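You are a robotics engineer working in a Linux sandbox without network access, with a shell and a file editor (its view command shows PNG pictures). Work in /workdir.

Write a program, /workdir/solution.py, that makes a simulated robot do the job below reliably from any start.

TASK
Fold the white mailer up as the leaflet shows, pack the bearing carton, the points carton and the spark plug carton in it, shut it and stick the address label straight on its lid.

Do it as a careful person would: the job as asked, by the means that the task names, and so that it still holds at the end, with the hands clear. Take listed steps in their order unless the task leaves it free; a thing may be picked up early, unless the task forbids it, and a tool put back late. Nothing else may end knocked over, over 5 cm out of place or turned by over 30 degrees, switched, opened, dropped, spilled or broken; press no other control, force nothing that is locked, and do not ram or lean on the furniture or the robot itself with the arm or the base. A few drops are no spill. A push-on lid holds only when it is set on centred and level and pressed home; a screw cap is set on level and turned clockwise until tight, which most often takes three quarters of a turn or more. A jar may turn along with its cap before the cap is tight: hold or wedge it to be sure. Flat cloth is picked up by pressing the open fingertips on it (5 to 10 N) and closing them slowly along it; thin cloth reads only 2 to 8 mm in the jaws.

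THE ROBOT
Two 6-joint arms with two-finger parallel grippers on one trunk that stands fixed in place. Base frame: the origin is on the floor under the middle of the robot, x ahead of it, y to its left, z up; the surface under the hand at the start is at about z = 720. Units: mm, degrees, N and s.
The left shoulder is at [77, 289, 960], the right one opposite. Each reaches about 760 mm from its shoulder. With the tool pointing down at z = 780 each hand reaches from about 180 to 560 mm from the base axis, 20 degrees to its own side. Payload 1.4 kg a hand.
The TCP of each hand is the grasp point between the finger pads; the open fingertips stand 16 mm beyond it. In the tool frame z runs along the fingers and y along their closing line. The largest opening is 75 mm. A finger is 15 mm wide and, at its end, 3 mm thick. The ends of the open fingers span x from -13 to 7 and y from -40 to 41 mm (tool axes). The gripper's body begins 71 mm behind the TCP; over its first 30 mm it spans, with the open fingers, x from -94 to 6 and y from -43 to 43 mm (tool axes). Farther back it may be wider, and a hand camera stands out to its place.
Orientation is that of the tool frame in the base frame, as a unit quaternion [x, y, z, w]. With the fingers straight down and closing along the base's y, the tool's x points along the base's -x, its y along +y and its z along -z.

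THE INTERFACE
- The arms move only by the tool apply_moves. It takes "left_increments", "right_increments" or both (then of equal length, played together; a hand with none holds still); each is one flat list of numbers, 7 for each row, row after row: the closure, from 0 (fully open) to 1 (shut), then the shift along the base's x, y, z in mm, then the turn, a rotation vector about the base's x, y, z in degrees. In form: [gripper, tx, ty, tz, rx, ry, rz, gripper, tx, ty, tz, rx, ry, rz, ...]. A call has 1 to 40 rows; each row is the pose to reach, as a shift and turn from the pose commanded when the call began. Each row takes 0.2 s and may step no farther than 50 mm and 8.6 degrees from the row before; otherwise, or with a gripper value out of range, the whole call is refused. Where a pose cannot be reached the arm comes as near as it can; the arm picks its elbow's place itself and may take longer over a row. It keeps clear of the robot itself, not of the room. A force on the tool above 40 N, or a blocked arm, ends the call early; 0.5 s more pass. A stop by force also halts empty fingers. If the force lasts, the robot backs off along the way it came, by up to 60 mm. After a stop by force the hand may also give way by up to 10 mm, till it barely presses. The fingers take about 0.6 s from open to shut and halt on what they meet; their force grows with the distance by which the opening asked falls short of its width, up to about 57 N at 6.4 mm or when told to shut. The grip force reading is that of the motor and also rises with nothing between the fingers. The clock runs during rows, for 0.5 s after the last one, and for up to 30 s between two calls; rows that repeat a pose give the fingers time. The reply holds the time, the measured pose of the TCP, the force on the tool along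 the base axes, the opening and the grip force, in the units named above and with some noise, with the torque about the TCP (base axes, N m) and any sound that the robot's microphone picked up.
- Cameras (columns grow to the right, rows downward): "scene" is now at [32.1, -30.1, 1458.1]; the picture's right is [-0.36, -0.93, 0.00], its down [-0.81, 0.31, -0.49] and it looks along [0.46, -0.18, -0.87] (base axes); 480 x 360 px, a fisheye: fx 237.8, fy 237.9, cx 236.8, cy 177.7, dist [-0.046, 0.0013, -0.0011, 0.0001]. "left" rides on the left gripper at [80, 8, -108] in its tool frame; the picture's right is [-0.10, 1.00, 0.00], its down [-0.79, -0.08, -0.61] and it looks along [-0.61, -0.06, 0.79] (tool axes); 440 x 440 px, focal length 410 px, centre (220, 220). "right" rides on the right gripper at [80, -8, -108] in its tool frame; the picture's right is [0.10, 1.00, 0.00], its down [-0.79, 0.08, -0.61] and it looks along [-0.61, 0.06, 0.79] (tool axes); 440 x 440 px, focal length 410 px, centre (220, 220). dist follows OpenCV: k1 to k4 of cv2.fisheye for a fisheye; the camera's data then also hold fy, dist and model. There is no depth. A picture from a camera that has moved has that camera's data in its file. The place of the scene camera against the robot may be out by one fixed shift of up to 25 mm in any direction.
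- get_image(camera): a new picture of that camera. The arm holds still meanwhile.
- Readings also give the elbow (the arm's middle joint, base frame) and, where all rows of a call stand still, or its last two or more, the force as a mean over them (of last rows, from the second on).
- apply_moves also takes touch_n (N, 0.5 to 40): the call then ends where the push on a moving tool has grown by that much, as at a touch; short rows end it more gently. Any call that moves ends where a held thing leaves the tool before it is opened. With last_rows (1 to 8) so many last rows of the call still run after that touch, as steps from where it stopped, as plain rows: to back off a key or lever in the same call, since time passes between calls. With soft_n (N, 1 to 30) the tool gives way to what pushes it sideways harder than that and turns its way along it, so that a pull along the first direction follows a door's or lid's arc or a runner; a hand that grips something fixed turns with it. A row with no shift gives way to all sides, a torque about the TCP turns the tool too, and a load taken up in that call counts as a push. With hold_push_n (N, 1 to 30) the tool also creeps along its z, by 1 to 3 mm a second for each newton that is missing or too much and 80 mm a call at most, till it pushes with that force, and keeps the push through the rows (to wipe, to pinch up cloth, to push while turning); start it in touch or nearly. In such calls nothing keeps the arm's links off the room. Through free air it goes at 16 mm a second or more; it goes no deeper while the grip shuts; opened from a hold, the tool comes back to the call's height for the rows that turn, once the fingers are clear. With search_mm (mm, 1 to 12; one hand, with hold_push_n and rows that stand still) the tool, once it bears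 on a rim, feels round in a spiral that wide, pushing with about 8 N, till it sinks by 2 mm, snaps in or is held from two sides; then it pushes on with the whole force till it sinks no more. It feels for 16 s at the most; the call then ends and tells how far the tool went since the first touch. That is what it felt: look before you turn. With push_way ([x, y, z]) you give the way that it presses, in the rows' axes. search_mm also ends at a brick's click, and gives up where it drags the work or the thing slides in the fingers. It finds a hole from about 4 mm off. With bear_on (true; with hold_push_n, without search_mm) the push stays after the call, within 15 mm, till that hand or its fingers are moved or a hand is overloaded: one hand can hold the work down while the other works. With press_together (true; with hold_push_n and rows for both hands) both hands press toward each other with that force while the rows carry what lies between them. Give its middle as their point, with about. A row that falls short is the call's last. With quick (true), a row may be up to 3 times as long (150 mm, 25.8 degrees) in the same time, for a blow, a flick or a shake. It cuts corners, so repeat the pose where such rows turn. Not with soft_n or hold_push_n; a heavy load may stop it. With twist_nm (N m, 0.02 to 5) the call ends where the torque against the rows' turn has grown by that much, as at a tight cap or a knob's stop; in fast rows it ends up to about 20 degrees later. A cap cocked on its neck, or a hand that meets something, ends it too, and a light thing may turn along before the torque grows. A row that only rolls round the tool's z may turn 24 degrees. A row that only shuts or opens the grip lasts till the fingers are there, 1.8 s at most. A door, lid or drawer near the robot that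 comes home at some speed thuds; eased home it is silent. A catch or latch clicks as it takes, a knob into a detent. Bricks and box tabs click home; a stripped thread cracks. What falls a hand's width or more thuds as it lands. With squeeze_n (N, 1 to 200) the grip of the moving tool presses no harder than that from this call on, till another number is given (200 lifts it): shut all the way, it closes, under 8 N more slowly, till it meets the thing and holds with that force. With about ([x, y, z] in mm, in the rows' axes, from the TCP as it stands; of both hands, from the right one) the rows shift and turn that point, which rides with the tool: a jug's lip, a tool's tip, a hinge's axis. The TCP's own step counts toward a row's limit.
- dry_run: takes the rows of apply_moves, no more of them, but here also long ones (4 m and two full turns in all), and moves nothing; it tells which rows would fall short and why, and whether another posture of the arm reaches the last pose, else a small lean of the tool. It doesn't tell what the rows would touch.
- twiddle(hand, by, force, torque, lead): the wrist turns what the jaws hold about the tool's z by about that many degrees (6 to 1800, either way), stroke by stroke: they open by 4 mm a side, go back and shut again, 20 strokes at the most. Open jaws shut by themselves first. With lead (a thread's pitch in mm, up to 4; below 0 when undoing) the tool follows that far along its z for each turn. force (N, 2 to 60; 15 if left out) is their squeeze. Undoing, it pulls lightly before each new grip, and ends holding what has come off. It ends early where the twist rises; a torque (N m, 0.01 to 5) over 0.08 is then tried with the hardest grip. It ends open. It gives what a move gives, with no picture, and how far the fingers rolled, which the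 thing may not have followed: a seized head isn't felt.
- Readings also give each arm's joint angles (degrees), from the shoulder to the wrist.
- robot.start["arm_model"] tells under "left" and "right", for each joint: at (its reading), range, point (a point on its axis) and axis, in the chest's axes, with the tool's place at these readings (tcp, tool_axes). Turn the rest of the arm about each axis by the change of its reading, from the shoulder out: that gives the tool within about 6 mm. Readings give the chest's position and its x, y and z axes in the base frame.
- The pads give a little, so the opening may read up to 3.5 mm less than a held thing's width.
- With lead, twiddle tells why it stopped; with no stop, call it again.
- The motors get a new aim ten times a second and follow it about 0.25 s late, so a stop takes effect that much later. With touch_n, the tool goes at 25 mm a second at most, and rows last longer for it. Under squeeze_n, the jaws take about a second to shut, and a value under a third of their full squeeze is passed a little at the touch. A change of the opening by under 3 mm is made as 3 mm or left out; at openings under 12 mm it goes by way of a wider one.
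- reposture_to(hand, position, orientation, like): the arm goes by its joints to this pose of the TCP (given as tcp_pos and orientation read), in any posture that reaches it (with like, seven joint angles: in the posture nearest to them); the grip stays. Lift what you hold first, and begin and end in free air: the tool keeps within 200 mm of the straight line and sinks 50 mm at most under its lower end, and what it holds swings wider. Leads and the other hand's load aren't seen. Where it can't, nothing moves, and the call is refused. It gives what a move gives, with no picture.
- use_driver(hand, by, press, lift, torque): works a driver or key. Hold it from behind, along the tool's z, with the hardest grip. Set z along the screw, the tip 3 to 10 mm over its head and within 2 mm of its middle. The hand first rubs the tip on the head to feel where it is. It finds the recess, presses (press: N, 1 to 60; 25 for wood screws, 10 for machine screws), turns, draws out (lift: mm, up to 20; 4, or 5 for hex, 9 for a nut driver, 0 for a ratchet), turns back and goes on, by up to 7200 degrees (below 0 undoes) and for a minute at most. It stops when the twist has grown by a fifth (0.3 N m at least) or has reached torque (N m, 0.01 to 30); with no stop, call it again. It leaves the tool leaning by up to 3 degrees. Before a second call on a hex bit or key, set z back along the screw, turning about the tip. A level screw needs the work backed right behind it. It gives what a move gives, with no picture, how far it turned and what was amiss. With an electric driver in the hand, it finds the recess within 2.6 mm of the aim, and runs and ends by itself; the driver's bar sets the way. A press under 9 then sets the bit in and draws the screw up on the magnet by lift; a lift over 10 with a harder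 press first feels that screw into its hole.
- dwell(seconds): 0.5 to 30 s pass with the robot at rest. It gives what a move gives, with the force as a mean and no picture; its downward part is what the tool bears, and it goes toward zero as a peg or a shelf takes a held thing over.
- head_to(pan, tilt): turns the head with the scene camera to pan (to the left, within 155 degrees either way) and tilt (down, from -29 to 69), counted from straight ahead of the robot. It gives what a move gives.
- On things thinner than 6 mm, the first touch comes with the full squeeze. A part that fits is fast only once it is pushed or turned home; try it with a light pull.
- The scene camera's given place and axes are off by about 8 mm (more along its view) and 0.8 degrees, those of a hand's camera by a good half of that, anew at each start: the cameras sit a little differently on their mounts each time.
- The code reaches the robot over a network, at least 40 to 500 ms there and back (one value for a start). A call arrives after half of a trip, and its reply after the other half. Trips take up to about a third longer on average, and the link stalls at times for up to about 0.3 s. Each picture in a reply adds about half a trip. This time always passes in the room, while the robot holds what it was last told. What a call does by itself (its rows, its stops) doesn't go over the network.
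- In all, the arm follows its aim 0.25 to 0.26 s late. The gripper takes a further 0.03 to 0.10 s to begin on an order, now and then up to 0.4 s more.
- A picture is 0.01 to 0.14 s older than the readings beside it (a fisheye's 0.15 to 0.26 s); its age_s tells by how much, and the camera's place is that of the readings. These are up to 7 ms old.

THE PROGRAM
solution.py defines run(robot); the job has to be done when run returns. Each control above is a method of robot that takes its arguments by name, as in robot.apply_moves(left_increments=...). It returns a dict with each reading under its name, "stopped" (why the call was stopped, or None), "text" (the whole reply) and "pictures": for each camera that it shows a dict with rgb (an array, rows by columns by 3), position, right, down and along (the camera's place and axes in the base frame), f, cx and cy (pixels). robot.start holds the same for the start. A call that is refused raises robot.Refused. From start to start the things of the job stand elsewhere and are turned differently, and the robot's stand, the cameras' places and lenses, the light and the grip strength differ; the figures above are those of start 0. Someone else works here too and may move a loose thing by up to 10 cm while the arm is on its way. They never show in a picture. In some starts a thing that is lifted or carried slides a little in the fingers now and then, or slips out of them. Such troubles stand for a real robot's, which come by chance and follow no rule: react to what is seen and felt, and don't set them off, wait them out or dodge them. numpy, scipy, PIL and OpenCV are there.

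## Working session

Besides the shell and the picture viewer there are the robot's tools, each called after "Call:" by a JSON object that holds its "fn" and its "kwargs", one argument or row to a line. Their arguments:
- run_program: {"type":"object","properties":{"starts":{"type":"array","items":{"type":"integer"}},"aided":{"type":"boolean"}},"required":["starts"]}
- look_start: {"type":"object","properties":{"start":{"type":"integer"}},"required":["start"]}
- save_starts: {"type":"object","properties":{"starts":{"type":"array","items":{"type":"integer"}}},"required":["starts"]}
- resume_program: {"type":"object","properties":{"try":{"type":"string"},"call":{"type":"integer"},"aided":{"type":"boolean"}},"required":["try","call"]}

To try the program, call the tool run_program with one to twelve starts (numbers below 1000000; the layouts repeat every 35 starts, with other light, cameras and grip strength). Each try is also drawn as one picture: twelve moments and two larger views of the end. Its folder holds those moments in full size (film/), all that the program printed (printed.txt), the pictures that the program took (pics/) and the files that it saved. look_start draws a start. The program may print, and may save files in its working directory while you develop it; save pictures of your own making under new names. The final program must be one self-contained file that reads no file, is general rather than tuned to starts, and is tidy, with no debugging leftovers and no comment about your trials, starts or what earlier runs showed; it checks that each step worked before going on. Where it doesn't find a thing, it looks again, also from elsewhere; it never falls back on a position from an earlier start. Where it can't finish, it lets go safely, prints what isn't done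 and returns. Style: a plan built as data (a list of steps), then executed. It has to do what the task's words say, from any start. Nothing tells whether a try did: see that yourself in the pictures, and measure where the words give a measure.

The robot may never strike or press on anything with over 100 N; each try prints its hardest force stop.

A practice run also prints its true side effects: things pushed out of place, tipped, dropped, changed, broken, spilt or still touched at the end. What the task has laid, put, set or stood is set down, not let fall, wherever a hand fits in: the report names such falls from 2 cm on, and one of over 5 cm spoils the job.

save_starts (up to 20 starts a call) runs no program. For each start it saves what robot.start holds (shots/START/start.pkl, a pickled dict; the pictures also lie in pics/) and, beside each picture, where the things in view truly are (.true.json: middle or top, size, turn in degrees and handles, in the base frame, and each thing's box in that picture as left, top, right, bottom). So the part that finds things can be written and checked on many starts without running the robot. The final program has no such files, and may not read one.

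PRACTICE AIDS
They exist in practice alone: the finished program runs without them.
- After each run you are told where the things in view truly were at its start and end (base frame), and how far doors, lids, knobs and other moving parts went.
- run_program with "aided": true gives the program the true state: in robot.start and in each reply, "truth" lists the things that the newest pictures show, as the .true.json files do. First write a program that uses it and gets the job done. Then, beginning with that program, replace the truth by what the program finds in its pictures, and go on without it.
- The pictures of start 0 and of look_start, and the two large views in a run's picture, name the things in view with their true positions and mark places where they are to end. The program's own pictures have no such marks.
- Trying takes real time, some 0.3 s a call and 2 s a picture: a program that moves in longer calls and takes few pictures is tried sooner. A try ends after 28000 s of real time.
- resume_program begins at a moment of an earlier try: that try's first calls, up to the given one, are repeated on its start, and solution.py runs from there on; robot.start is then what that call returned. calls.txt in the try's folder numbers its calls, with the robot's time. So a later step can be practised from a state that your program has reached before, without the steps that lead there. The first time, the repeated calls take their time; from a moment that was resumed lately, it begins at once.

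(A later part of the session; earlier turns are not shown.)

```bash
cd /workdir && cat dev/devlib.py dev/full1.py dev/build.sh dev/side1.py dev/scan.py /tmp/s1.py dev/mock.py dev/shape.py dev/sheet.py
```

```text
import pickle, os, sys, copyreg
np.set_printoptions(precision=1,suppress=True,linewidth=200)
class Spy:
    """dev wrapper: counts calls, keeps the newest truth"""
    def __init__(s,robot,n=0): s.r=robot; s.n=n; s.start=robot.start; s.Refused=robot.Refused; s.truth={t['name']:t for t in robot.start.get('truth',[])}; s.last=robot.start
    def __getattr__(s,k):
        def f(**a):
            r=getattr(s.r,k)(**a); s.n+=1; s.last=r
            s.truth={t['name']:t for t in r.get('truth',[])}
            for key in r:
                if 'sound' in key or 'hear' in key or 'short' in key or 'reach' in key: print('   [%d] %s: %s'%(s.n,key,r[key]))
            if r.get('stopped'): print('   [%d] STOP'%s.n,r['stopped'])
            return r
        return f
def _arm(name,d):
    a=Arm.__new__(Arm); a.__dict__.update(d); return a
class P(pickle.Pickler):
    def persistent_id(s,o):
        if isinstance(o,Spy): return 'spy'
        if isinstance(o,type) and globals().get(o.__name__) is o: return 'cls:'+o.__name__
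    def reducer_override(s,o):
        if globals().get(type(o).__name__) is type(o) and not isinstance(o,(type,Spy)): return copyreg._reconstructor,(type(o),object,None),o.__dict__
        return NotImplemented
def save(job,name):
    spy=job.rig.robot; job.assume=None
    with open(f'ck_{name}.pkl','wb') as f: P(f).dump((job,spy.n))
    print('CHECKPOINT',name,'call',spy.n)
def restore(robot,run,name):
    spy=Spy(robot)
    class U(pickle.Unpickler):
        def persistent_load(s,pid): return spy if pid=='spy' else globals()[pid[4:]]
    job,spy.n=U(open(f'/workdir/runs/{run}/ck_{name}.pkl','rb')).load()
    for a in job.arms: a.push=np.r_[a.push,np.zeros(6-len(a.push))]; a.extra=getattr(a,'extra',np.zeros(3))
    JOBS[:]=[job]
    return job
JOBS=[]
AB={'left':'L','right':'R','front':'f','back':'b','outer':'out','inner':'in','wall':'W','ear':'E','lid':'lid','wing':'wing','top':'top','tuck':'tuck','flap':''}
def angles(job):
    T=job.rig.robot.truth; s=' '.join(''.join(AB[w] for w in n.split()[2:])+'=%d'%round(t['now']) for n,t in sorted(T.items()) if 'now' in t)
    m=T.get('white mailer')
    return s+(' | %s yaw %.0f tilt %s'%([int(v) for v in m['centre']],m['yaw'],m['tilt']) if m else '')
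def where(job,arm): return '%s %s F%s w%.0f'%(arm.name[0],apply(inv(job.frame),arm.tip[:3,3]),rotate(inv(job.frame),arm.force),arm.opening)
def show(job,label,*cams):
    job.rig.wait()
    for c in cams:
        r=job.rig.call('get_image',camera=c); cv2.imwrite('s_%03d_%s_%s.png'%(job.rig.robot.n,label.replace(' ','_'),c),r['pictures'][c]['rgb'][...,::-1])
    print(f'[{job.rig.robot.n}]',label,*[where(job,a) for a in job.arms if a.tip[2,3]<915 or abs(a.tip[1,3])<400],'|',angles(job))
def brief(job,label,arm,cam,*keys):
    job.rig.wait()
    for c in cam.split():
        r=job.rig.call('get_image',camera=c); cv2.imwrite('s_%03d_%s_%s.png'%(job.rig.robot.n,label.replace(' ','_'),c),r['pictures'][c]['rgb'][...,::-1])
    print(f'[{job.rig.robot.n}]',label,where(job,arm),'g%.0f'%arm.grip_force,*[w for w in angles(job).split() if w.split('=')[0] in keys],angles(job).partition('|')[2].replace(', ',',').replace('yaw ','').replace(' tilt 0','') if keys else '')
_wait=Rig.wait
def _logged(s,seconds=0.5):
    _wait(s,seconds)
    if isinstance(s.robot,Spy):
        with open('log.txt','a') as f:
            for a in s.arms: print(a.side,*a.aim,*a.q,*a.force,*s.robot.last[a.name+'_wrist_torque'],file=f)
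Rig.wait=_logged
import re
def dry(job,arm,tips):
    origin=chain(arm.side,arm.aim)[0]; flat=[]
    for T in tips:
        T=T@inv(TIP); flat+=[1-arm.width/OPEN,*(T[:3,3]-origin[:3,3]),*rotvec(T@inv(origin))]
    return job.rig.robot.dry_run(**{arm.name+'_increments':[float(v) for v in flat]})
def finger(T,toward,width):
    return T@shift(0,-np.sign(T[:3,1]@toward)*(width/2+2),0)
def seen_tip(job,arm):
    v=job.look(arm); f,info,share=match_blank(v,job.frame,6)
    return inv(f)@arm.tip_at(arm.q),share
def now(job,name): return job.rig.robot.truth.get('white mailer '+name,{}).get('now',np.nan)
def quick_carry(job,arm,src,dst,width,z=6):
    rig=job.rig; best=None
    for k in (0,90,180,270):
        for lean in (0,15,30,40):
            G=rz(k)@tool((0,0,z+5*sin(lean)),(sin(lean),0,-cos(lean)),(-1,0,0)); room=min(arm.solve(P@shift(z=h)@G)[1] for P in (src,dst) for h in (0,80))-lean/3
            if best is None or room>best[0]: best=room,G
    G=best[1]; rig.swing({arm:src@shift(z=90)@G}); rig.move({arm:[Way(src@shift(z=30)@G,width=75)]}); rig.settle(arm); rig.move({arm:[src@G]},60)
    rig.send({arm:[(arm.aim,0)]},squeeze_n=8); rig.move({arm:[src@shift(z=60)@G,dst@shift(z=60)@G,dst@shift(z=10)@G]}); rig.move({arm:[dst@G]},30); rig.send({arm:[(arm.aim,75)]},squeeze_n=200); rig.move({arm:[dst@shift(z=90)@G]})
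def true_frame(job):
    t=job.rig.robot.truth.get('white mailer')
    if t and not globals().get('MOCK'): job.frame=on_table(t['centre'][0],t['centre'][1],t['yaw'])
    return job.frame
def ori(az,el,roll): return rz(az)@ry(90+el)@rz(180+roll)
_rmove=Rig.move
def _lmove(s,paths,speed=120.0,**o):
    _rmove(s,paths,speed,**o)
    if isinstance(s.robot,Spy) and not globals().get('MOCK'):
        with open('moves.txt','a') as f:
            B=JOBS[0].frame if JOBS and JOBS[0].frame is not None else np.eye(4)
            print(s.robot.n,*['%s want%s miss%s push%s w%.0f g%.0f'%(a.name[0],apply(inv(B),a.wanted[:3,3]).round(),rotate(inv(B),(a.tip-a.wanted)[:3,3]).round(),rotate(inv(B),a.push[:3]),a.opening,a.grip_force) for a in paths],file=f)
Rig.move=_lmove
def run(robot):
    job=restore(robot,'046_start18','clear')
    rig,L,R=job.rig,job.left,job.right
    job.assume={}
    prise_side(job,R); true_frame(job); job.park(R); prise_side(job,L); job.move(L,Way(shift(0,-60,130)@heading(0,90,90))); true_frame(job); save(job,'prised')
    fold_front(job); true_frame(job); save(job,'F')
    fold_back(job); job.park(L,R); show(job,'FB','scene'); true_frame(job); save(job,'FB')
    job.assume={**STANDING,'lid':-6,'right top':13,'right inner':13}
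    release=hold_down(job,R,(-52,2),36,(0,sin(35))); brief(job,'hold',R,'scene','fW','bW'); true_frame(job)
    job.swing(L,Way(shift(-190, 0, 110) @ heading(0, 42, 65), 0))
    fold_ears(job,L); save(job,'ears')
    fold_side(job,L); release(); save(job,'left'); show(job,'end','scene')
#!/bin/bash
cd /workdir; cat src/*.py dev/devlib.py dev/shape.py $1 | sed -E 's/^( *)#@ /\1/' > solution.py; python3 -m py_compile solution.py
def run(robot):
    job=restore(robot,'043_start18','ears')
    rig,L,R=job.rig,job.left,job.right
    B=rig.frame=job.frame; K=('LoutW','LWtop','LinW','LfE','LbE','bW','fW'); W=L
    base={'front':78,'back':78,'left front ear':75,'left back ear':75}; TOUCH.update(['left inner','left outer','left top'])
    def A(f,p): return {**base,'left outer':f,'left top':p/2,'left inner':p/2,'left front ear':max(75,f),'left back ear':max(75,f)}
    def jaw(p,tilt,lean=0): return B@tool(p,(sin(tilt)*cos(lean),sin(lean),-cos(tilt)*cos(lean)),(0,-1,0))
    at=lambda f,p,x,z:apply(folded('left inner',A(f,p)),(x,0,z))
    X=B[:3,0]; job.assume=A(0,0)
    T=lambda z:B@tool((58,0,z),(0,sin(43),-cos(43)),(0,-1,0))
    rig.move({R:[Way(push=(0,0,0)),shift(0,0,10)@R.wanted,Way(T(15),36)]}); rig.move({R:[T(5),Way(push=rotate(B,(0,5.5,-19)))]},40)
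    def Lf(f,out=0,up=0,push=0):
        p=at(f,f/3 if f<15 else 5,-231.8-out,0.5); radial=rotate(B,unit(p-[-103,0,0]))
        return Way(finger(jaw(p+[0,0,up],8),-X,27),30,-push*radial+rotate(B@ry(f),(0,0,.4*push*min(f/12,1))),loose=radial*(push>0))
    rig.move({W:[Lf(0,7,70),Lf(0,7,8)]}); rig.settle(W)
    rig.move({W:[Lf(0,7),Way(push=(0,0,-2)),Lf(0,0).tip,Way(push=4.5*X-1.5*UP)]},25); brief(job,'edge',W,'left',*K)
    rig.follow({W:[Lf(f,push=4.5) for f in (2,5,10,16,23,30,37,44)]},most=3,speed=50); rig.wait(5); brief(job,'44',W,'left',*K)
    rig.move({W:[Lf(30,2,push=1),Lf(22,12)]},60); brief(job,'set',W,'left',*K)
    def St(f,p,r=48,out=0,w=0,tilt=None,F=0):
        tilt=np.interp(f+p,(15,90,180),(45,30,5)) if tilt is None else tilt
        n=rotate(B@folded('left inner',A(f,p)),UP); T=jaw(at(f,p,-171-r,-2-out),tilt,np.interp(f+p,(40,120),(0,24)))
        return Way(T@shift(0,-np.sign(T[:3,1]@X)*w/2,0),w,F*n)
    job.assume=A(20,0)
    rig.move({W:[St(8,0,85),St(8,0,48)]},80)
    job.assume=lambda s:A(20+70*s,10)
    rig.follow({W:[St(f,10,F=1.8) for f in range(15,91,10)]},most=4); brief(job,'up',W,'left',*K); save(job,'up')
    job.assume=lambda s:A(90,10+90*s)
    rig.follow({W:[St(90,p,45,w=np.interp(p,(20,90),(0,56)),F=4) for p in range(15,101,10)]},most=5); brief(job,'over',W,'left scene',*K); save(job,'over')
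    job.assume=lambda s:A(90,100+80*s)
    rig.follow({W:[St(90,p,r,w=w,tilt=t,F=F) for p,r,w,t,F in ((110,42,54,12,4),(120,41,48,12,4),(130,40,40,10,3),(140,40,33,8,2.5))]},most=5); brief(job,'140',W,'left',*K)
    rig.follow({W:[Way(jaw((x,0,z),t,24),w,(0,0,-f)) for x,z,t,w,f in ((-93,27,5,26,2),(-96,24,3,20,2),(-98,22,0,15,2))]},most=5); brief(job,'165',W,'left',*K)
    rig.move({W:[Way(jaw((-100,0,22),0,24),push=(0,0,-2))]}); rig.send({W:[(W.aim,0)]},squeeze_n=30); rig.wait(2); brief(job,'squeezed',W,'left',*K)
    rig.move({W:[Way(push=(0,0,0))]}); rig.send({W:[(W.aim,30)]},squeeze_n=200); brief(job,'opened',W,'left',*K)
    rig.move({W:[W.wanted@shift(z=-70)]}); brief(job,'end',W,'left scene',*K); save(job,'side')
"""offline: which tool orientations clear the mailer, the table and the joint limits at given contact points (mailer frame)"""
import sys,glob,numpy as np
from scipy.ndimage import distance_transform_edt
for f in ['a_geom','b_arm','b_box']: exec(open(f'/workdir/src/{f}.py').read())
exec(open('/workdir/src/c_see.py').read()); exec(open('/workdir/dev/shape.py').read())
np.set_printoptions(precision=1,suppress=True,linewidth=200)
LO=np.array([-330,-230,-5.]); VOX=2.5; SH=(264,230,130)
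PP={n:_panelpts(n,2) for n in PANELS}
def field(ang,extra=None,skip=()):
    g=np.ones(SH,bool)
    pts=[apply(folded(n,ang),PP[n]) for n in PANELS if n not in skip]+([extra] if extra is not None else [])
    i=np.round((np.vstack(pts)-LO)/VOX).astype(int); i=i[(i>=0).all(1)&(i<SH).all(1)]; g[tuple(i.T)]=False
    return (distance_transform_edt(g)*VOX-1.4).astype(np.float32)
def ori(az,el,roll):
    """fingers point toward azimuth az (mailer frame), el below level; roll 0 = camera up/forward"""
    return rz(az)@ry(90+el)@rz(180+roll)
def thin(p,step):
    _,k=np.unique((p/step).round(),axis=0,return_index=True); return p[k]
def cloud(side,w):
    p,n=hand_cloud(side,w); p=apply(inv(TIP),p); return np.vstack([thin(p[p[:,2]>-45],3),thin(p[p[:,2]<=-45],8)]).astype(np.float32)
GRID=[(az,el,r) for el in range(0,91,10) for az in (range(-180,180,10 if el<60 else 20 if el<80 else 30) if el<90 else [0]) for r in range(-180,180,15)]
def scores(side,B,point,ang,w=0,off=(0,0,0),grid=GRID,extra=None,free=14,skip=(),push=None,ok=None):
    F=field(ang,extra,skip); p=cloud(side,w); p=p[p[:,2]<-free]; need=np.minimum(-p[:,2]*0.12,8); out=np.full(len(grid),-99.)
    for k,g in enumerate(grid):
        O=ori(*g)
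        if ok and not ok(O): continue
        T=shift(*point)@O@shift(*(off(O) if callable(off) else off))
        q,room=joints_for(side,B@T@inv(TIP))
        if room<5: continue
        P=chain(side,q)[1]; h=apply(T,p); hb=apply(B,h)
        if (P[4][0]<205 and P[4][2]<975) or ((hb[:,0]<165)&(hb[:,2]>800)&(hb[:,2]<920)).any(): continue
        wc=apply(inv(B),wrist_cloud(side,q)[::3]); h=np.vstack([h,wc]); need=np.r_[need[:len(p)],np.full(len(wc),10)]
        i=np.clip(np.round((h-LO)/VOX).astype(int),0,np.array(SH)-1)
        out[k]=min((np.minimum(F[tuple(i.T)],h[:,2])-need).min()+5,(room-5)/2)
    return out
def best(s,grid=GRID,n=6,sep=35):
    got=[]
    for k in np.argsort(-s):
        if s[k]<-8 or len(got)==n: break
        if all(gap(ori(*grid[k]),ori(*g))[1]>sep for g,_ in got): got.append((grid[k],round(float(s[k]),1)))
    return got
def path(S,grid=GRID,step=22,cost=0.01):
    """the orientation sequence with the best worst score"""
    Q=Rotation.from_matrix(np.array([ori(*g)[:3,:3] for g in grid])).as_quat(); idx=[np.nonzero(s>-6)[0] for s in S]
    if min(map(len,idx))==0: return None
    c=np.exp(-S[0][idx[0]]/2); back=[]
    for a,b,s in zip(idx,idx[1:],S[1:]):
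        d=2*np.degrees(np.arccos(np.clip(np.abs(Q[a]@Q[b].T),0,1))); m=c[:,None]+cost*(d/10)**2+1e3*(d>step); back.append(m.argmin(0)); c=m.min(0)+np.exp(-s[b]/2)
    j=[c.argmin()]
    for bk in back[::-1]: j.append(bk[j[-1]])
    return [(grid[i[k]],round(float(s[i[k]]),1)) for i,k,s in zip(idx,j[::-1],S)]
exec(open('/workdir/dev/scan.py').read())
B=on_table(435,35,-90); base={'front':87,'back':87,'lid':-2,'left inner':19,'right inner':19,'left front ear':-12,'left back ear':-12}
G=[(az,el,r) for el in range(30,91,10) for az in (range(-60,101,10) if el<90 else [0]) for r in range(-180,180,15)]
for name,y,b in (('left back ear',92,{}),('left front ear',-92,{'left back ear':95})):
    S=[]; A=(-35,-10,20,50,80,110,135,150,165)
    for a in A:
        ang={**base,**b,name:max(a,-12)}; p=apply(folded(name,{**ang,name:a}),(-140,y,-5))
        S.append(scores(1,B,p,ang,grid=G))
    print(name); 
    for a,s,p in zip(A,S,path(S,G,step=25) or A): print(a,p,'  best',best(s,G,3))
"""offline run of solution.py with an ideal robot: reach, hand-hand gaps, panel clearances"""
import sys,os,numpy as np
sys.path.insert(0,'/workdir'); os.makedirs('/tmp/mock',exist_ok=True); os.chdir('/tmp/mock')
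G={'__name__':'sol'}; exec(compile(open('/workdir/solution.py').read(),'solution.py','exec'),G); globals().update({k:v for k,v in G.items() if not k.startswith('__')})
G['MOCK']=True
class R:
    start={}; Refused=Exception
JOB=[None]; _restore=restore
def rs(*a): JOB[0]=_restore(*a); return JOB[0]
G['restore']=rs
def call(s,control,**a):
    for arm in s.arms: arm.q=arm.goal.copy(); arm.opening=arm.width
    return {'stopped':None}
Rig.call=call; Rig.wait=lambda s,seconds=0:None; Rig.settle=lambda s,*a,**k:None
G['brief']=lambda job,label,*a:print('--',label); G['show']=lambda job,label,*a:print('--',label); G['save']=lambda *a:None; G['angles']=lambda job:''; G['now']=lambda *a:0.0
def links(side,q):
    P=chain(side,q)[1]; w=apply(chain(side,q)[0],[-44,0,-166.3])
    return np.vstack([np.linspace(P[2],P[3],16),np.linspace(P[3],P[4],5)])
def cloud(side,q,w,fingers):
    p,n=hand_cloud(side,w); keep=np.ones(len(p),bool) if fingers else ~np.isin(n,('f1','f2'))
    return apply(chain(side,q)[0],p[keep]),n[keep]
def between(qa,wa,qb,wb,fingers):
    a,na=cloud(1,qa,wa,fingers); b,nb=cloud(-1,qb,wb,fingers); la,lb=links(1,qa),links(-1,qb); ta,tb=cKDTree(a),cKDTree(b)
    d,i=ta.query(b,distance_upper_bound=120); j=d.argmin(); out=[(d[j],na[min(i[j],len(a)-1)]+'/'+nb[j])]
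    d,i=ta.query(lb); out.append((d.min()-35,na[i[d.argmin()]]+'/link')); d,i=tb.query(la); out.append((d.min()-35,'link/'+nb[i[d.argmin()]]))
    out.append((cKDTree(la).query(lb)[0].min()-70,'link/link'))
    return min(out)
_send=Rig.send; _move=Rig.move; N=[0]
def move(s,paths,speed=120.0,**o):
    trace={arm:[] for arm in s.arms}; give=Arm.give; before={arm:(arm.goal,arm.aim,arm.width) for arm in s.arms}; sent={}
    def g(arm,q,f): trace[arm].append(q); return give(arm,q,f)
    Arm.give=g; Rig.send=lambda s,aims,**o:sent.update(aims)
    try: _move(s,paths,speed,**o)
    finally: Arm.give=give; Rig.send=_send
    n=max(map(len,sent.values())); N[0]+=1; job=JOB[0]; notes={}; gc=gw=(999,'')
    for k in sorted(set(range(0,n,max(1,n//10)))|{n-1}):
        st=[(trace[a][k],*sent[a][k]) if a in sent else before[a] for a in s.arms]
        true=[x[0]+a.bent(x[0],a.errors) for a,x in zip(s.arms,st)]
        gc=min(gc,between(st[0][1],st[0][2],st[1][1],st[1][2],False)); gw=min(gw,between(true[0],st[0][2],true[1],st[1][2],True))
        for a,x in zip(s.arms,st):
            room=min((x[1]-JOINT_RANGE[:,0]).min(),(JOINT_RANGE[:,1]-x[1]).min(),joints_for(a.side,chain(a.side,x[1])[0])[1])
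            if room<6: notes[a.name[0]+' AIMROOM']=min(notes.get(a.name[0]+' AIMROOM',(99,)),(room,str(x[1].round())))
            dq=np.abs(x[1]-x[0]).max(); dp=gap(chain(a.side,x[1])[0],chain(a.side,x[0])[0])[0]
            if dq>11 or dp>140: notes[a.name[0]+' LOAD']=min(notes.get(a.name[0]+' LOAD',(99,)),(-dq,'%.0fmm'%dp))
            ang=getattr(job,'assume',None)
            if ang is not None:
                for c in clearances(a.side,a.tip_at(x[0]),x[2],ang((k+1)/n) if callable(ang) else ang,job.frame,near=8):
                    key,_,v=c.partition('='); key,_,at=key.partition('@'); key=a.name[0]+' '+key
                    notes[key]=min(notes.get(key,(99,)),(float(v.split()[0]) if v else 0,at))
    for a in sent: a.aim,a.width=sent[a][-1]
    call(s,'')
    t=' '.join(['cmd %.0f %s'%gc]*int(gc[0]<CMD)+['true %.0f %s'%gw]*int(gw[0]<20)+['[%s%s %.0f]'%(k,'@'+v[1] if v[1] else '',v[0]) for k,v in notes.items()])
    if BAD: t+=' UNREACHABLE %s'%BAD; BAD.clear()
    if t: print('  m%d line %d:'%(N[0],[f.lineno for f in __import__('traceback').extract_stack() if f.filename=='solution.py' and f.name not in ('move','follow','swing','draw_back','<lambda>')][-1]),t)
_solve=Arm.solve; BAD={}
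def solve(arm,tip):
    q,room=_solve(arm,tip)
    if room<1.5 and sys._getframe(1).f_code.co_name=='move':
        BAD[arm.name]=(round(room),q.round().tolist()); room=2
    return q,room
Arm.solve=solve
Rig.follow=lambda s,paths,most=6,speed=80,**o:move(s,paths,speed,**o)
Rig.move=move; CMD=float(sys.argv[1]) if len(sys.argv)>1 else 45
L0=G['run'].__code__.co_firstlineno-1
G['run'](R())
from scipy.spatial import ConvexHull, cKDTree
def _hullpts(v,step=4):
    v=np.array(v,float); h=ConvexHull(v); out=[]
    for a,b,c in v[h.simplices]:
        n=int(max(np.linalg.norm(a-b),np.linalg.norm(a-c),np.linalg.norm(b-c))/step)+1
        i,j=np.meshgrid(np.arange(n+1),np.arange(n+1)); m=i+j<=n
        out.append(a+np.outer(i[m]/n,b-a)+np.outer(j[m]/n,c-a))
    p=np.vstack(out); _,k=np.unique((p/(step*0.7)).round(),axis=0,return_index=True); return np.vstack([p[k],v])
def _box(x,y,z): return [(a,b,c) for a in x for b in y for c in z]
def _cyl(c,r,z): return [(c[0]+r*cos(a),c[1]+r*sin(a),h) for a in range(0,360,30) for h in z]
FINGER=[_hullpts([(-4,0,16.5),(6,0,16.5),(-4,1.5,16.5),(6,1.5,16.5),(6,0,0),(6,6,0),(-13,0,0),(-10,6,0)],2),
        _hullpts([(6,0,0),(6,6,0),(-13,0,0),(-10,6,0),(-30,0,-10),(-50,0,-32),(6,13,-20),(-35,13,-20),(6,0,-57),(6,30,-45),(6,30,-57),(-70,0,-45),(-60,28,-45),(-90,0,-53),(-90,0,-57),(-90,28,-57)])]
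FINGER=np.vstack(FINGER)
PLATE=_hullpts(_box((-95,6),(-50,50),(-57,-85)),6); MOTOR=_hullpts(_cyl((-44,0),29,(-85,-195)),7)
def hand_points(side,width):
    cam=_hullpts(_box((76,100),(8*side-14,8*side+14),(-104,-132)),6); stalk=_hullpts(_box((-15,80),(-6,6),(-118,-128)),6)
    f=FINGER+[0,width/2,0]
    return dict(f1=f,f2=f*[1,-1,1],plate=PLATE,motor=MOTOR,cam=cam,stalk=stalk)
_HP={}
def hand_cloud(side,width):
    k=(side,round(width))
    if k not in _HP:
        d=hand_points(side,k[1]); _HP[k]=np.vstack(list(d.values())),np.concatenate([[n]*len(p) for n,p in d.items()])
    return _HP[k]
def hand_gap(Ta,wa,Tb,wb):
    a,na=hand_cloud(1,wa); b,nb=hand_cloud(-1,wb)
    d,i=cKDTree(apply(Ta,a)).query(apply(Tb,b)); j=d.argmin(); return d[j],na[i[j]],nb[j]
def _panelpts(name,step=3):
    o=np.array(PANELS[name][3]); lo,hi=o.min(0),o.max(0)
    g=np.array([(x,y) for x in np.arange(lo[0],hi[0],step) for y in np.arange(lo[1],hi[1],step) if cv2.pointPolygonTest(o.astype(np.float32),(float(x),float(y)),False)>=0])
    g=np.vstack([g,edge_points(o,2)[0][:,:2]]); return np.c_[g,np.full(len(g),CARD/2)]
_PP={}; TOUCH=set()
_BLOCK=_hullpts(_box((-32,32),(-30,30),(25,95)),9); _LINK=_hullpts(_box((-100,-20),(-34,34),(-30,45)),10)
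def wrist_cloud(side,q):
    """the wrist's motor block and the end of the forearm, in the base frame"""
    _,P,A=chain(side,q); z=A[4]*side; x=unit(P[4]-P[3]); T=shift(*P[4]); T[:3,:3]=np.c_[x,np.cross(z,x),z]
    u=unit(P[2]-P[3]); ring=np.array([30*(cos(a)*A[3]+sin(a)*np.cross(A[3],u)) for a in range(0,360,30)])
    return np.vstack([apply(T,_BLOCK),apply(T,_LINK),(P[3]+np.arange(0,200,12)[:,None,None]*u+ring).reshape(-1,3)])
def clearances(side,tip,width,ang,B,skip=(),near=12):
    """hand (tip pose in the base frame) against panels, table, deck"""
    if not _PP: _PP.update({n:_panelpts(n) for n in PANELS})
    p,names=hand_cloud(side,width); p=apply(tip@inv(TIP),p); wc=wrist_cloud(side,joints_for(side,tip@inv(TIP))[0]); p=np.vstack([p,wc]); names=np.r_[names,['wrist']*len(wc)]; tree=cKDTree(apply(inv(B),p)); out=[]
    for n in PANELS:
        if n in skip: continue
        d,i=tree.query(apply(folded(n,ang),_PP[n]),distance_upper_bound=near+2); j=d.argmin()
        if d[j]<near:
            along=-apply(inv(tip),p[i[j]])[2]
            if not(along<20 and (abs(folded(n,ang)[2,2])>0.999 or n in TOUCH)): out.append('%s:%s@%.0f=%.0f'%(n,names[i[j]],along,d[j]-1.4))
    body=p[apply(inv(tip),p)[:,2]<-30]
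    if body[:,2].min()<TABLE+near: out.append('table=%.0f'%(body[:,2].min()-TABLE))
    q,room=joints_for(side,tip@inv(TIP)); P=chain(side,q)[1]
    if room<10: out.append('ROOM=%.0f q=%s'%(room,q.round()))
    if (P[4][0]<205 and P[4][2]<975) or ((p[:,0]<165)&(p[:,2]>800)&(p[:,2]<920)).any(): out.append('DECK')
    return out
import cv2,glob,sys,os,numpy as np
# contact sheet of the s_*.png of the newest (or given) run: sheet.py [run] [pattern] [first] [last] [size]
run=sys.argv[1] if len(sys.argv)>1 and sys.argv[1]!='-' else os.path.basename(max(glob.glob('/workdir/runs/*'),key=os.path.getmtime))
pat=sys.argv[2] if len(sys.argv)>2 else ''
f=sorted(glob.glob(f'/workdir/runs/{run}/s_*{pat}*.png'),key=lambda x:int(os.path.basename(x).split('_')[1]))
if len(sys.argv)>4: f=f[int(sys.argv[3]):int(sys.argv[4])]
S=int(sys.argv[5]) if len(sys.argv)>5 else 330
ims=[]
for x in f:
    im=cv2.imread(x); im=im[70:270,140:340] if 'scene' in x else im[::-1,::-1]
    im=cv2.resize(im,(S,S),interpolation=cv2.INTER_CUBIC if 'scene' in x else cv2.INTER_AREA); cv2.putText(im,os.path.basename(x)[2:-4],(3,14),0,.5,(0,255,255),1); ims.append(im)
if os.path.exists('/workdir/v/a.png'): os.remove('/workdir/v/a.png')
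if ims:
    n=min(len(ims),1700//S); ims+=[0*ims[0]]*(-len(ims)%n)
    cv2.imwrite('/workdir/v/a.png',np.vstack([np.hstack(ims[i:i+n]) for i in range(0,len(ims),n)]))
print(run,len(f))
```

```bash
cd /workdir && cat src/c_see.py src/d_cal.py; ls runs/048_start18 | head -50; cat runs/048_start18/printed.txt | cut -c1-220 | tail -40; cat runs/049_start18/printed.txt | cut -c1-220 | tail -30; cat dev/x.py
```

```text
# ---------------------------------------------------------------- pictures

class View:
    """A picture with the pose of the camera that took it."""

    def __init__(self, picture):
        self.rgb = picture["rgb"].astype(np.float32)
        self.pose = pose_of(picture["position"], picture["right"], picture["down"], picture["along"])
        self.focal = np.array([picture["f"], picture.get("fy", picture["f"])])
        self.centre = np.array([picture["cx"], picture["cy"]]) - 0.5
        self.fisheye = picture.get("dist")
        self.free = np.ones(self.rgb.shape[:2], np.float32)     # 0 where the hand hides the room

    def project(self, points, pose=None):
        p = apply(inv(self.pose if pose is None else pose), points)
        if self.fisheye is None:
            return p[..., :2] / np.maximum(p[..., 2:], 1e-3) * self.focal + self.centre
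        radius = np.maximum(np.hypot(p[..., 0], p[..., 1]), 1e-9)
        angle = np.arctan2(radius, p[..., 2])
        bent = angle * np.polyval([*self.fisheye[::-1], 1], angle ** 2)
        return p[..., :2] * (bent / radius)[..., None] * self.focal + self.centre

    def plan(self, frame, xs, ys, image=None):
        """The picture as seen square on to the plane z = 0 of frame: rows run along ys, columns along xs."""
        x, y = np.meshgrid(xs, ys)
        uv = self.project(apply(frame, np.stack([x, y, 0 * x], -1))).astype(np.float32)
        return cv2.remap(self.rgb if image is None else image, uv[..., 0], uv[..., 1], cv2.INTER_LINEAR)


def sample(image, uv):
    return map_coordinates(image, [uv[..., 1], uv[..., 0]], order=1, cval=0.0)


def blur(image, sigma):
    return cv2.GaussianBlur(np.asarray(image, np.float32), (0, 0), sigma)


def edge_points(polygon, step=4.0, closed=True):
    """Points along a counter-clockwise outline in the plane z = 0, and the outward normals there."""
    polygon = np.asarray(polygon, float)
    points, normals = [], []
    for a, b in zip(polygon if closed else polygon[:-1], np.roll(polygon, -1, 0)):
        count = int(np.linalg.norm(b - a) / step)
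        for s in (np.arange(count) + 0.5) / max(count, 1):
            points.append([*(a + s * (b - a)), 0])
            normals.append([*unit([(b - a)[1], (a - b)[0]]), 0])
    return np.array(points), np.array(normals)


BLANK = mirrored([
    (0, -111.5), (4, -112.3), (7.2, -114.5), (9.3, -118), (10, -122.3), (99.5, -122.3), (100, -120.5), (133, -118),
    (157.6, -104.1), (157.6, -68), (153.7, -64.3), (153.7, -63.3), (165, -63.3), (165, -59), (230.3, -56), (230.3, -44),
    (233, -43), (233, -22), (230.3, -21), (230.3, 21), (233, 22), (233, 43), (230.3, 44), (230.3, 56), (165, 59.2),
    (165, 63.3), (153.7, 63.3), (153.7, 64.3), (157.6, 68), (157.6, 104.3), (133, 118.7), (101, 120.8), (100, 122.4),
    (97, 123.5), (101, 126.7), (109, 130.6), (115.3, 135.3), (121.7, 141.5), (133.6, 157), (144.2, 176), (144.2, 217.7),
    (94, 235.2), (93.5, 242.5), (87.8, 242.5), (87.8, 277), (86.3, 283.5), (82, 290), (76, 294.8), (68, 297.3), (0, 297.3)])
SLOTS = [[(x - 1.9, y - 12.3), (x - 1.9, y + 12.3), (x + 1.9, y + 12.3), (x + 1.9, y - 12.3)]
         for x in (-96.5, 96.5) for y in (-32, 32)]
BLANK_EDGE, BLANK_NORMAL = (np.vstack(part) for part in zip(*map(edge_points, [BLANK] + SLOTS)))
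BLANK_EDGE[:, 2] = CARD


def whiteness(view):
    """About 1 on white card and about 0.3 on the table."""
    blue = blur(view.rgb[..., 2], 0.7)
    return blue / np.percentile(blue[view.free > 0], 90 if view.fisheye is None else 95)


def find_edges(view, image, points, normals, reach, least=0.15, pose=None):
    """Seeks, across each model edge, the steepest outward fall of image: which are found, where, and the way across."""
    uv = view.project(points, pose)
    across = unit(view.project(points + normals[0], pose) - uv + 1e-9)
    along = unit(view.project(points + normals[1], pose) - uv + 1e-9)
    across = unit(across - along * (across * along).sum(1, keepdims=True) + 1e-9)
    steps = np.arange(-reach - 1, reach + 1.01, 0.25)
    line = uv[:, None] + across[:, None] * steps[:, None]
    profile = sample(image, line)
    fall = profile[:, :-8] - profile[:, 8:]
    best = fall.argmax(1)
    found = (fall.max(1) > least) & (sample(view.free, line).min(1) > 0.99) & (best > 0) & (best < fall.shape[1] - 1)
    return found, uv + across * steps[4:-4][best][:, None], across


def fit_edges(view, image, model, x, spread, reaches, least=0.15):
    """Fits the parameters x of model(x) -> (points, (normals, tangents)) to the edges in a picture.

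    Gives the parameters, the information on them and the share of the visible edge that fits.
    """
    prior = np.array(x, float)
    for reach in reaches:
        points, normals = model(x)
        found, seen, across = find_edges(view, image, points, normals, reach, least)
        if found.sum() < 12:
            return prior, np.zeros((len(x), len(x))), 0.0

        def misses(x):
            return ((view.project(model(x)[0][found]) - seen[found]) * across[found]).sum(1)

        for _ in range(3):
            miss = misses(x)
            slope = np.array([misses(x + d) - miss for d in np.eye(len(x)) * 0.01]).T / 0.01
            weight = 1 / (1 + (miss / (0.25 * reach)) ** 2)
            information = slope.T @ (weight[:, None] * slope)
            x = x - np.linalg.solve(information + np.diag(spread ** -2.0),
                                    slope.T @ (weight * miss) + (x - prior) / spread ** 2)
    visible = sample(view.free, view.project(model(x)[0])) > 0.99
    return x, information, (np.abs(misses(x)) < 1).sum() / max(visible.sum(), 1)


def blank_model(frame_of):
    def model(x):
        T = frame_of(x)
        return apply(T, BLANK_EDGE), (rotate(T, BLANK_NORMAL), rotate(T, np.cross(UP, BLANK_NORMAL)))
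    return model


def find_blank(view):
    """The flat blank's frame from a scene picture, and the share of its outline that is seen there."""
    pitch = 5.0
    xs, ys = np.arange(-150, 1101, pitch), np.arange(-650, 751, pitch)
    white = whiteness(view)
    plan = view.plan(shift(z=TABLE), xs, ys, np.clip((white - 0.45) * 6, 0, 1))
    half, best = 66, (-np.inf,)
    for yaw in range(-180, 180, 4):
        inside = np.zeros((2 * half + 1,) * 2, np.float32)
        corners = np.array(BLANK) @ rz(yaw)[:2, :2].T / pitch + half
        cv2.fillPoly(inside, [np.round(corners * 8).astype(np.int32)], 1.0, shift=3)
        scores = cv2.matchTemplate(plan, blur(inside, 0.8) - blur(inside, 3), cv2.TM_CCORR)
        _, score, _, (i, j) = cv2.minMaxLoc(scores)
        best = max(best, (score, xs[i + half], ys[j + half], yaw))
    x, _, share = fit_edges(view, white, blank_model(lambda x: on_table(*x)), np.array(best[1:], float),
                            np.array([20.0, 20, 5]), (5, 4, 3, 3))
    return on_table(*x), share


def match_blank(view, frame, search):
    """Where the blank seems to lie for this view's camera pose: its frame, the information on it, the share seen."""
    white = whiteness(view)
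    pivot = view.pose[:3, 3] + view.pose[:3, 2] * (TABLE - view.pose[2, 3]) / min(view.pose[2, 2], -0.5)
    frame_of = lambda x: shift(*pivot) @ nudge(x) @ shift(*-pivot) @ frame
    x, best = np.zeros(6), -np.inf
    soft = blur(np.clip((white - 0.45) * 5, 0, 1), 2)
    grid = np.arange(-search, search + 1, 3.0)
    shifts = np.array([(a, b, 0) for a in grid for b in grid])
    for yaw in np.arange(-int(search / 7.5), int(search / 7.5) + 1) * 1.5:
        points, (normals, _) = blank_model(frame_of)(np.r_[np.zeros(5), yaw])
        outer, inner = (view.project((points + d * normals)[::3] + shifts[:, None]) for d in (3, -3))
        scores = ((sample(soft, inner) - sample(soft, outer)) * sample(view.free, outer) * sample(view.free, inner)).sum(1)
        if scores.max() > best:
            best, x = scores.max(), np.r_[shifts[scores.argmax()], 0, 0, yaw]
    reaches = (14, 10, 7, 5, 3, 2, 2) if view.fisheye is None else (4, 3, 3, 2, 2)
    x, _, _ = fit_edges(view, white, blank_model(frame_of), x, np.array([50.0, 50, 30, 8, 8, 8]), reaches)
    frame = frame_of(x)
    _, information, share = fit_edges(view, white, blank_model(lambda x: frame @ nudge(x)), np.zeros(6), np.ones(6), (2,))
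    return frame, information, share


# ---------------------------------------------------------------- calibration

class Survey:
    """Works out the errors of the arms and cameras from pictures of the flat blank."""

    def __init__(self, arms):
        self.arms = arms
        self.places = []            # x, y and yaw of the blank, each time that it has lain still
        self.sightings = []
        self.tips = {}              # where each hand's camera shows its open fingertips
        self.scene_error = np.zeros(6)

    def add(self, arm, view, given, frame, information):
        """Notes a sighting by an arm's camera, or by the scene camera, whose pose is read as given."""
        slack = np.diag([0.5, 0.5, 0.5, 0.15, 0.15, 0.15]) ** 2
        weight = np.linalg.cholesky(np.linalg.inv(np.linalg.inv(information + 1e-4 * np.eye(6)) + slack)).T
        self.sightings.append((arm, given, inv(view.pose) @ frame, weight, len(self.places) - 1))

    def solve(self):
        count = len(ARM_MEAN)
        for_arm = {arm: slice(k * count, (k + 1) * count) for k, arm in enumerate(self.arms)}
        scene, places = slice(2 * count, 2 * count + 6), slice(2 * count + 6, None)
        mean = np.r_[ARM_MEAN, ARM_MEAN, np.zeros(6)]
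        spread = np.r_[ARM_SPREAD, ARM_SPREAD, 14, 14, 16, 0.8, 0.8, 0.8]

        def misses(x, sighting):
            arm, given, seen, weight, place = sighting
            camera = given @ nudge(x[scene]) if arm is None else arm.camera(given, x[for_arm[arm]])
            T = inv(camera @ seen) @ on_table(*x[places][3 * place:3 * place + 3])
            return weight @ np.r_[T[:3, 3], rotvec(T)]

        def tip_misses(x, arm):
            view, pixels = self.tips[arm]
            return (view.project(OPEN_TIPS, arm.lens @ nudge(x[for_arm[arm]][MOUNT])) - pixels).ravel() / 1.2

        x = np.r_[self.arms[0].errors, self.arms[1].errors, self.scene_error, np.ravel(self.places)]
        index = np.arange(len(x))
        terms = [(misses, s, np.r_[index[scene if s[0] is None else for_arm[s[0]]], index[places][3 * s[4]:3 * s[4] + 3]])
                 for s in self.sightings] + [(tip_misses, arm, index[for_arm[arm]][MOUNT]) for arm in self.tips]
        for _ in range(3):
            normal = np.diag(np.r_[spread ** -2.0, np.full(len(x) - len(spread), 1e-6)])
            gradient = np.r_[(x[:len(mean)] - mean) / spread ** 2, np.zeros(len(x) - len(spread))]
            sizes = []
            for function, item, used in terms:
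                miss = function(x, item)
                slope = np.array([function(x + 0.01 * (index == k), item) - miss for k in used]).T / 0.01
                weight = 1 / np.sqrt(1 + miss @ miss / 25)
                normal[np.ix_(used, used)] += weight * slope.T @ slope
                gradient[used] += weight * slope.T @ miss
                sizes.append(np.linalg.norm(miss))
            x = x - np.linalg.solve(normal, gradient)
        for arm in self.arms:
            arm.errors = x[for_arm[arm]]
        self.scene_error, self.places = x[scene], list(x[places].reshape(-1, 3))
        return np.array(sizes)


def find_tips(views):
    """The pixels of the two fingertips, from pictures of one hand's camera with its fingers open."""
    bright = blur(np.max([v.rgb[..., 0] / np.percentile(v.rgb[..., 0], 90) for v in views], 0), 0.7)
    dark = cv2.morphologyEx((bright < 0.62).astype(np.uint8), cv2.MORPH_OPEN, np.ones((3, 3)))
    labels = cv2.connectedComponents(dark)[1]
    hand = (dark > 0) & np.isin(labels, labels[-40])
    tips = []
    for first in (0, hand.shape[1] // 2):
        rows, columns = np.nonzero(hand[:, first:first + hand.shape[1] // 2])
        tips.append([first + columns[rows <= rows.min() + 3].mean(), rows.min() - 0.5])
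    return np.array(tips), hand


OPEN_TIPS = np.array([[5.5, -39.5, 16], [5.5, 39.5, 16]])


calls.txt
ck_F.pkl
ck_FB.pkl
ck_ears.pkl
ck_left.pkl
ck_overleft.pkl
ck_prised.pkl
ck_sqleft.pkl
film
film.png
log.txt
moves.txt
pics
printed.txt
s_103_side_prised_scene.png
s_125_side_prised_scene.png
s_178_front_left.png
s_184_front_done_scene.png
s_228_under_left.png
s_271_pressed_scene.png
s_280_back_done_scene.png
s_283_FB_scene.png
s_295_hold_scene.png
s_312_front_ear_left.png
s_329_back_ear_left.png
s_362_over_left.png
s_371_147_left.png
s_376_171_left.png
s_381_squeezed_left.png
s_386_side_done_scene.png
s_389_end_scene.png
solution.py
[98] prised r [192.8  -3.1  22.5] F[-1.4 -0.  18.7] w54 g11 fW=0 LinW=0 RinW=40 RWtop=0  [434,29,722] -88
[103] side prised r [201.   -1.8  69.8] F[-1.3  1.5 -0.6] w74 g0 LinW=0 LWtop=0 RinW=19 RWtop=0  [434,30,722] -88
[120] prised l [-193.     1.6   26.6] F[-1.4 -2.7 21. ] w54 g12 fW=0 LinW=39 Llidwing=0 LWtop=0  [433,34,722] -88
[125] side prised l [-200.9   -1.1   69.6] F[ 0.7  1.8 -0.4] w75 g0 LinW=19  [433,34,722] -88
CHECKPOINT prised call 126
[141] prised l [-47.4 -84.8  18.7] F[-1.8 -1.  26.3] w65 g9 fW=29 LinW=19 RinW=19 RWtop=0  [432,33,721] -88
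[178] front l [-38.9   1.3  29.9] F[-1.4 -5.3  9.4] w24 g1 fW=159  [434,34,721] -89
[184] front done l [-46.3 -56.  124.8] F[ 0.2  0.  -1. ] w24 g0 fW=95  [434,34,722] -89
CHECKPOINT F call 184
[200] prised l [-110.4  190.6   24.8] F[-1.6 -4.1 15.8] w47 g12 LinW=19 Llidwing=35 LWtop=0 RinW=19 RWtop=0  [436,37,722] -88
[204] wing l [-117.7  181.8   60.6] F[ 1.5  3.3 -0.7] w67 g0 bW=0 Llidwing=16 lid=0  [436,37,722] -88
[228] under l [-123.9  186.4   15.2] F[-0.3 -2.7  1. ] w30 g0 bW=0 fW=95 Llidwing=16 lid=0  [436,37,721] -88
[246] pinch l [-90.4 122.  110.6] F[-0.1  1.3  0.6] w3 g28 bW=58 fW=95 Llidwing=19 lid=6  [436,37,721] -88
[261] 138 l [-87.7 -38.4  81.1] F[-0.7 -1.3  7.5] w3 g29 fW=95 Llidwing=-11 lid=7  [440,36,721] -88
[271] pressed r [47.3 23.6 28.9] F[ 2.1  3.6 14.1] w0 g42 bW=148 fW=95 Llidwing=-10 lid=-7  [442,36,721] -89
[275] returned l [-88.4  50.  126.6] F[ 1.1 -2.   3.3] w3 g29 bW=100 Llidwing=3 lid=0  [442,34,723] -91 tilt 1
[280] back done l [-161.3   45.5  148.3] F[ 1.3 -1.8  0.1] w26 g0 Llidwing=2  [441,37,721] -89
[283] FB | LfE=-42 LinW=19 LWtop=0 RinW=19 | [441, 37, 721] yaw -89 tilt 0
CHECKPOINT FB call 283
[295] hold r [52.6  1.3  3.8] F[ 0.5 -3.2 22.1] w36 g0 bW=88 fW=95  [441,37,721] -89
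[312] front ear l [-74.9 -24.8  34.1] F[-0.9  1.8 -1.1] w0 g42 bW=87 fW=82 LbE=-14 LfE=133 RbE=-14 RfE=-42  [448,35,721] -92
[329] back ear l [-75.3  29.6  36.1] F[-0.1  1.5 -1.4] w0 g42 bW=88 fW=82 LbE=0 LfE=79 RbE=-14 RfE=-42  [448,35,721] -92
CHECKPOINT ears call 330
[340] under l [-219.7   -0.9    1.3] F[-1.8  2.1 -0.6] w0 g42 bW=88 fW=82 LbE=0 LfE=79 LinW=18 LoutW=0 LWtop=0  [448,35,721] -92
[352] up l [-90.3  -0.9 110.6] F[ 0.5  2.1 -0.3] w0 g42 bW=88 fW=82 LbE=0 LfE=79 LoutW=0 LWtop=-1  [448,35,721] -92
[362] over l [-88.5   0.6  64.8] F[-0.8 -1.1  0.7] w56 g0 bW=88 fW=82 LbE=0 LfE=79 LinW=19 LoutW=0 LWtop=-1  [448,35,721] -92
CHECKPOINT overleft call 362
[371] 147 l [-90.6  -7.6  20.1] F[ 0.1 -0.1  0.8] w37 g0 bW=88 fW=82 LbE=0 LfE=79 LinW=19 LoutW=0 LWtop=-1  [448,35,721] -92
[376] 171 l [-98.4  -2.9  17.1] F[ 0.4 -0.1  0.9] w18 g0 bW=88 fW=82 LbE=0 LfE=79 LinW=19 LoutW=0 LWtop=-1  [448,35,721] -92
[381] squeezed l [-96.1 -11.9   6.2] F[1.8 0.7 3.9] w2 g55 bW=88 fW=82 LbE=0 LfE=86 LinW=19 LoutW=0 LWtop=0  [448,36,721] -92
CHECKPOINT sqleft call 381
[386] side done l [-99.7 -42.8  97.3] F[ 0.5  1.4 -0.4] w30 g0 bW=88 fW=82 LbE=0 LfE=79 LoutW=0 LWtop=0  [448,36,721] -92
CHECKPOINT left call 387
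[389] end l [-100.   -43.2   97.4] F[ 0.5  1.3 -0.2] w30 r [264.6 -55.4 128. ] F[-0.7  0.9 -0.1] w36 | bW=88 fW=82 LbE=0 LfE=79 LinW=19 Llidwing=2 LoutW=0 LWtop=0 lid=0 RfE=-41 RinW=19 RWtop=0 | [448, 36, 721] yaw -92 ti
[358] grip14 l [-94.6   1.6  31. ] F[ 2.5  0.8 -0.3] w8 g28 bW=82 fW=82 LfE=90 LinW=121 LoutW=90 LWtop=58  [445,31,721] -87
[361] down14 l [-94.6   2.2  31.4] F[ 0.8 -5.4 20.7] w8 g28 bW=82 fW=82 LfE=90 LinW=120 LoutW=90 LWtop=59  [445,31,721] -87
[364] down24 l [-95.    1.8  28.4] F[ 0.4 -8.4 28.6] w9 g29 bW=82 fW=82 LfE=90 LinW=119 LoutW=90 LWtop=60  [445,31,721] -87
[369] grip20 l [-94.6   1.5  32.7] F[3.2 0.8 0. ] w8 g27 bW=83 fW=83 LfE=90 LinW=121 LoutW=90 LWtop=58  [445,31,721] -87
[372] down19 l [-94.2   2.7  33.4] F[-0.1 -7.4 26.3] w9 g28 bW=83 fW=83 LfE=90 LinW=120 LoutW=90 LWtop=60  [445,31,721] -87
[375] down32 l [-94.7   1.9  30. ] F[ -0.7 -11.3  36.6] w9 g28 bW=83 fW=83 LfE=90 LinW=118 LoutW=90 LWtop=61  [445,31,721] -87
[380] grip10 l [-94.5   1.4  34.8] F[ 2.5 -0.  -0.1] w9 g22 bW=83 fW=83 LfE=90 LinW=121 LoutW=90 LWtop=58  [445,31,721] -87
[383] down13 l [-94.3   2.6  35.5] F[-0.2 -5.6 20.6] w9 g22 bW=83 fW=83 LfE=90 LinW=119 LoutW=90 LWtop=60  [445,31,721] -87
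[386] down22 l [-94.    3.2  33.3] F[-0.7 -8.3 28.9] w9 g23 bW=83 fW=83 LfE=90 LinW=118 LoutW=90 LWtop=61  [446,31,721] -87
[390] hard l [-94.2   2.3  33.5] F[-0.4 -3.7  6.8] w9 g23 bW=83 fW=83 LfE=90 LinW=118 LoutW=90 LWtop=61  [446,31,721] -87
[393] open l [-94.8   1.3  28.8] F[ 0.1 -1.   2.1] w25 g1 bW=83 fW=83 LfE=90 LinW=113 LoutW=90 LWtop=54  [446,31,721] -87
def run(robot):
    job=restore(robot,'045_start18','sq')
    rig,L,R=job.rig,job.left,job.right
    K=('LoutW','LWtop','LinW','LfE','LbE','bW','fW')
    R.aim=R.q.copy(); R.push=np.zeros(6)
    job.move(R,Way(push=(0,5,-19)))
    def jaws(point, tilt, lean=0): return tool(point, (sin(tilt) * cos(lean), sin(lean), -cos(tilt) * cos(lean)), -BACK)
    for sq,F in ((14,24),(20,32),(10,22)):
        job.move(L,Way(jaws((-100,-4,26),0,26),push=(0,0,0))); rig.grip(L,14); job.move(L,jaws((-100,2,33),0,26)); rig.grip(L,0,sq); brief(job,'grip%d'%sq,L,'',*K)
        for f in (F*.6,F):
            job.move(L,Way(jaws((-100,2,28),0,26),push=(0,.25*f,-f)),speed=40); brief(job,'down%d'%f,L,'left',*K)
    job.move(L,SLACK); rig.grip(L,0,200); brief(job,'hard',L,'left',*K)
    rig.grip(L,25); brief(job,'open',L,'left',*K)
```

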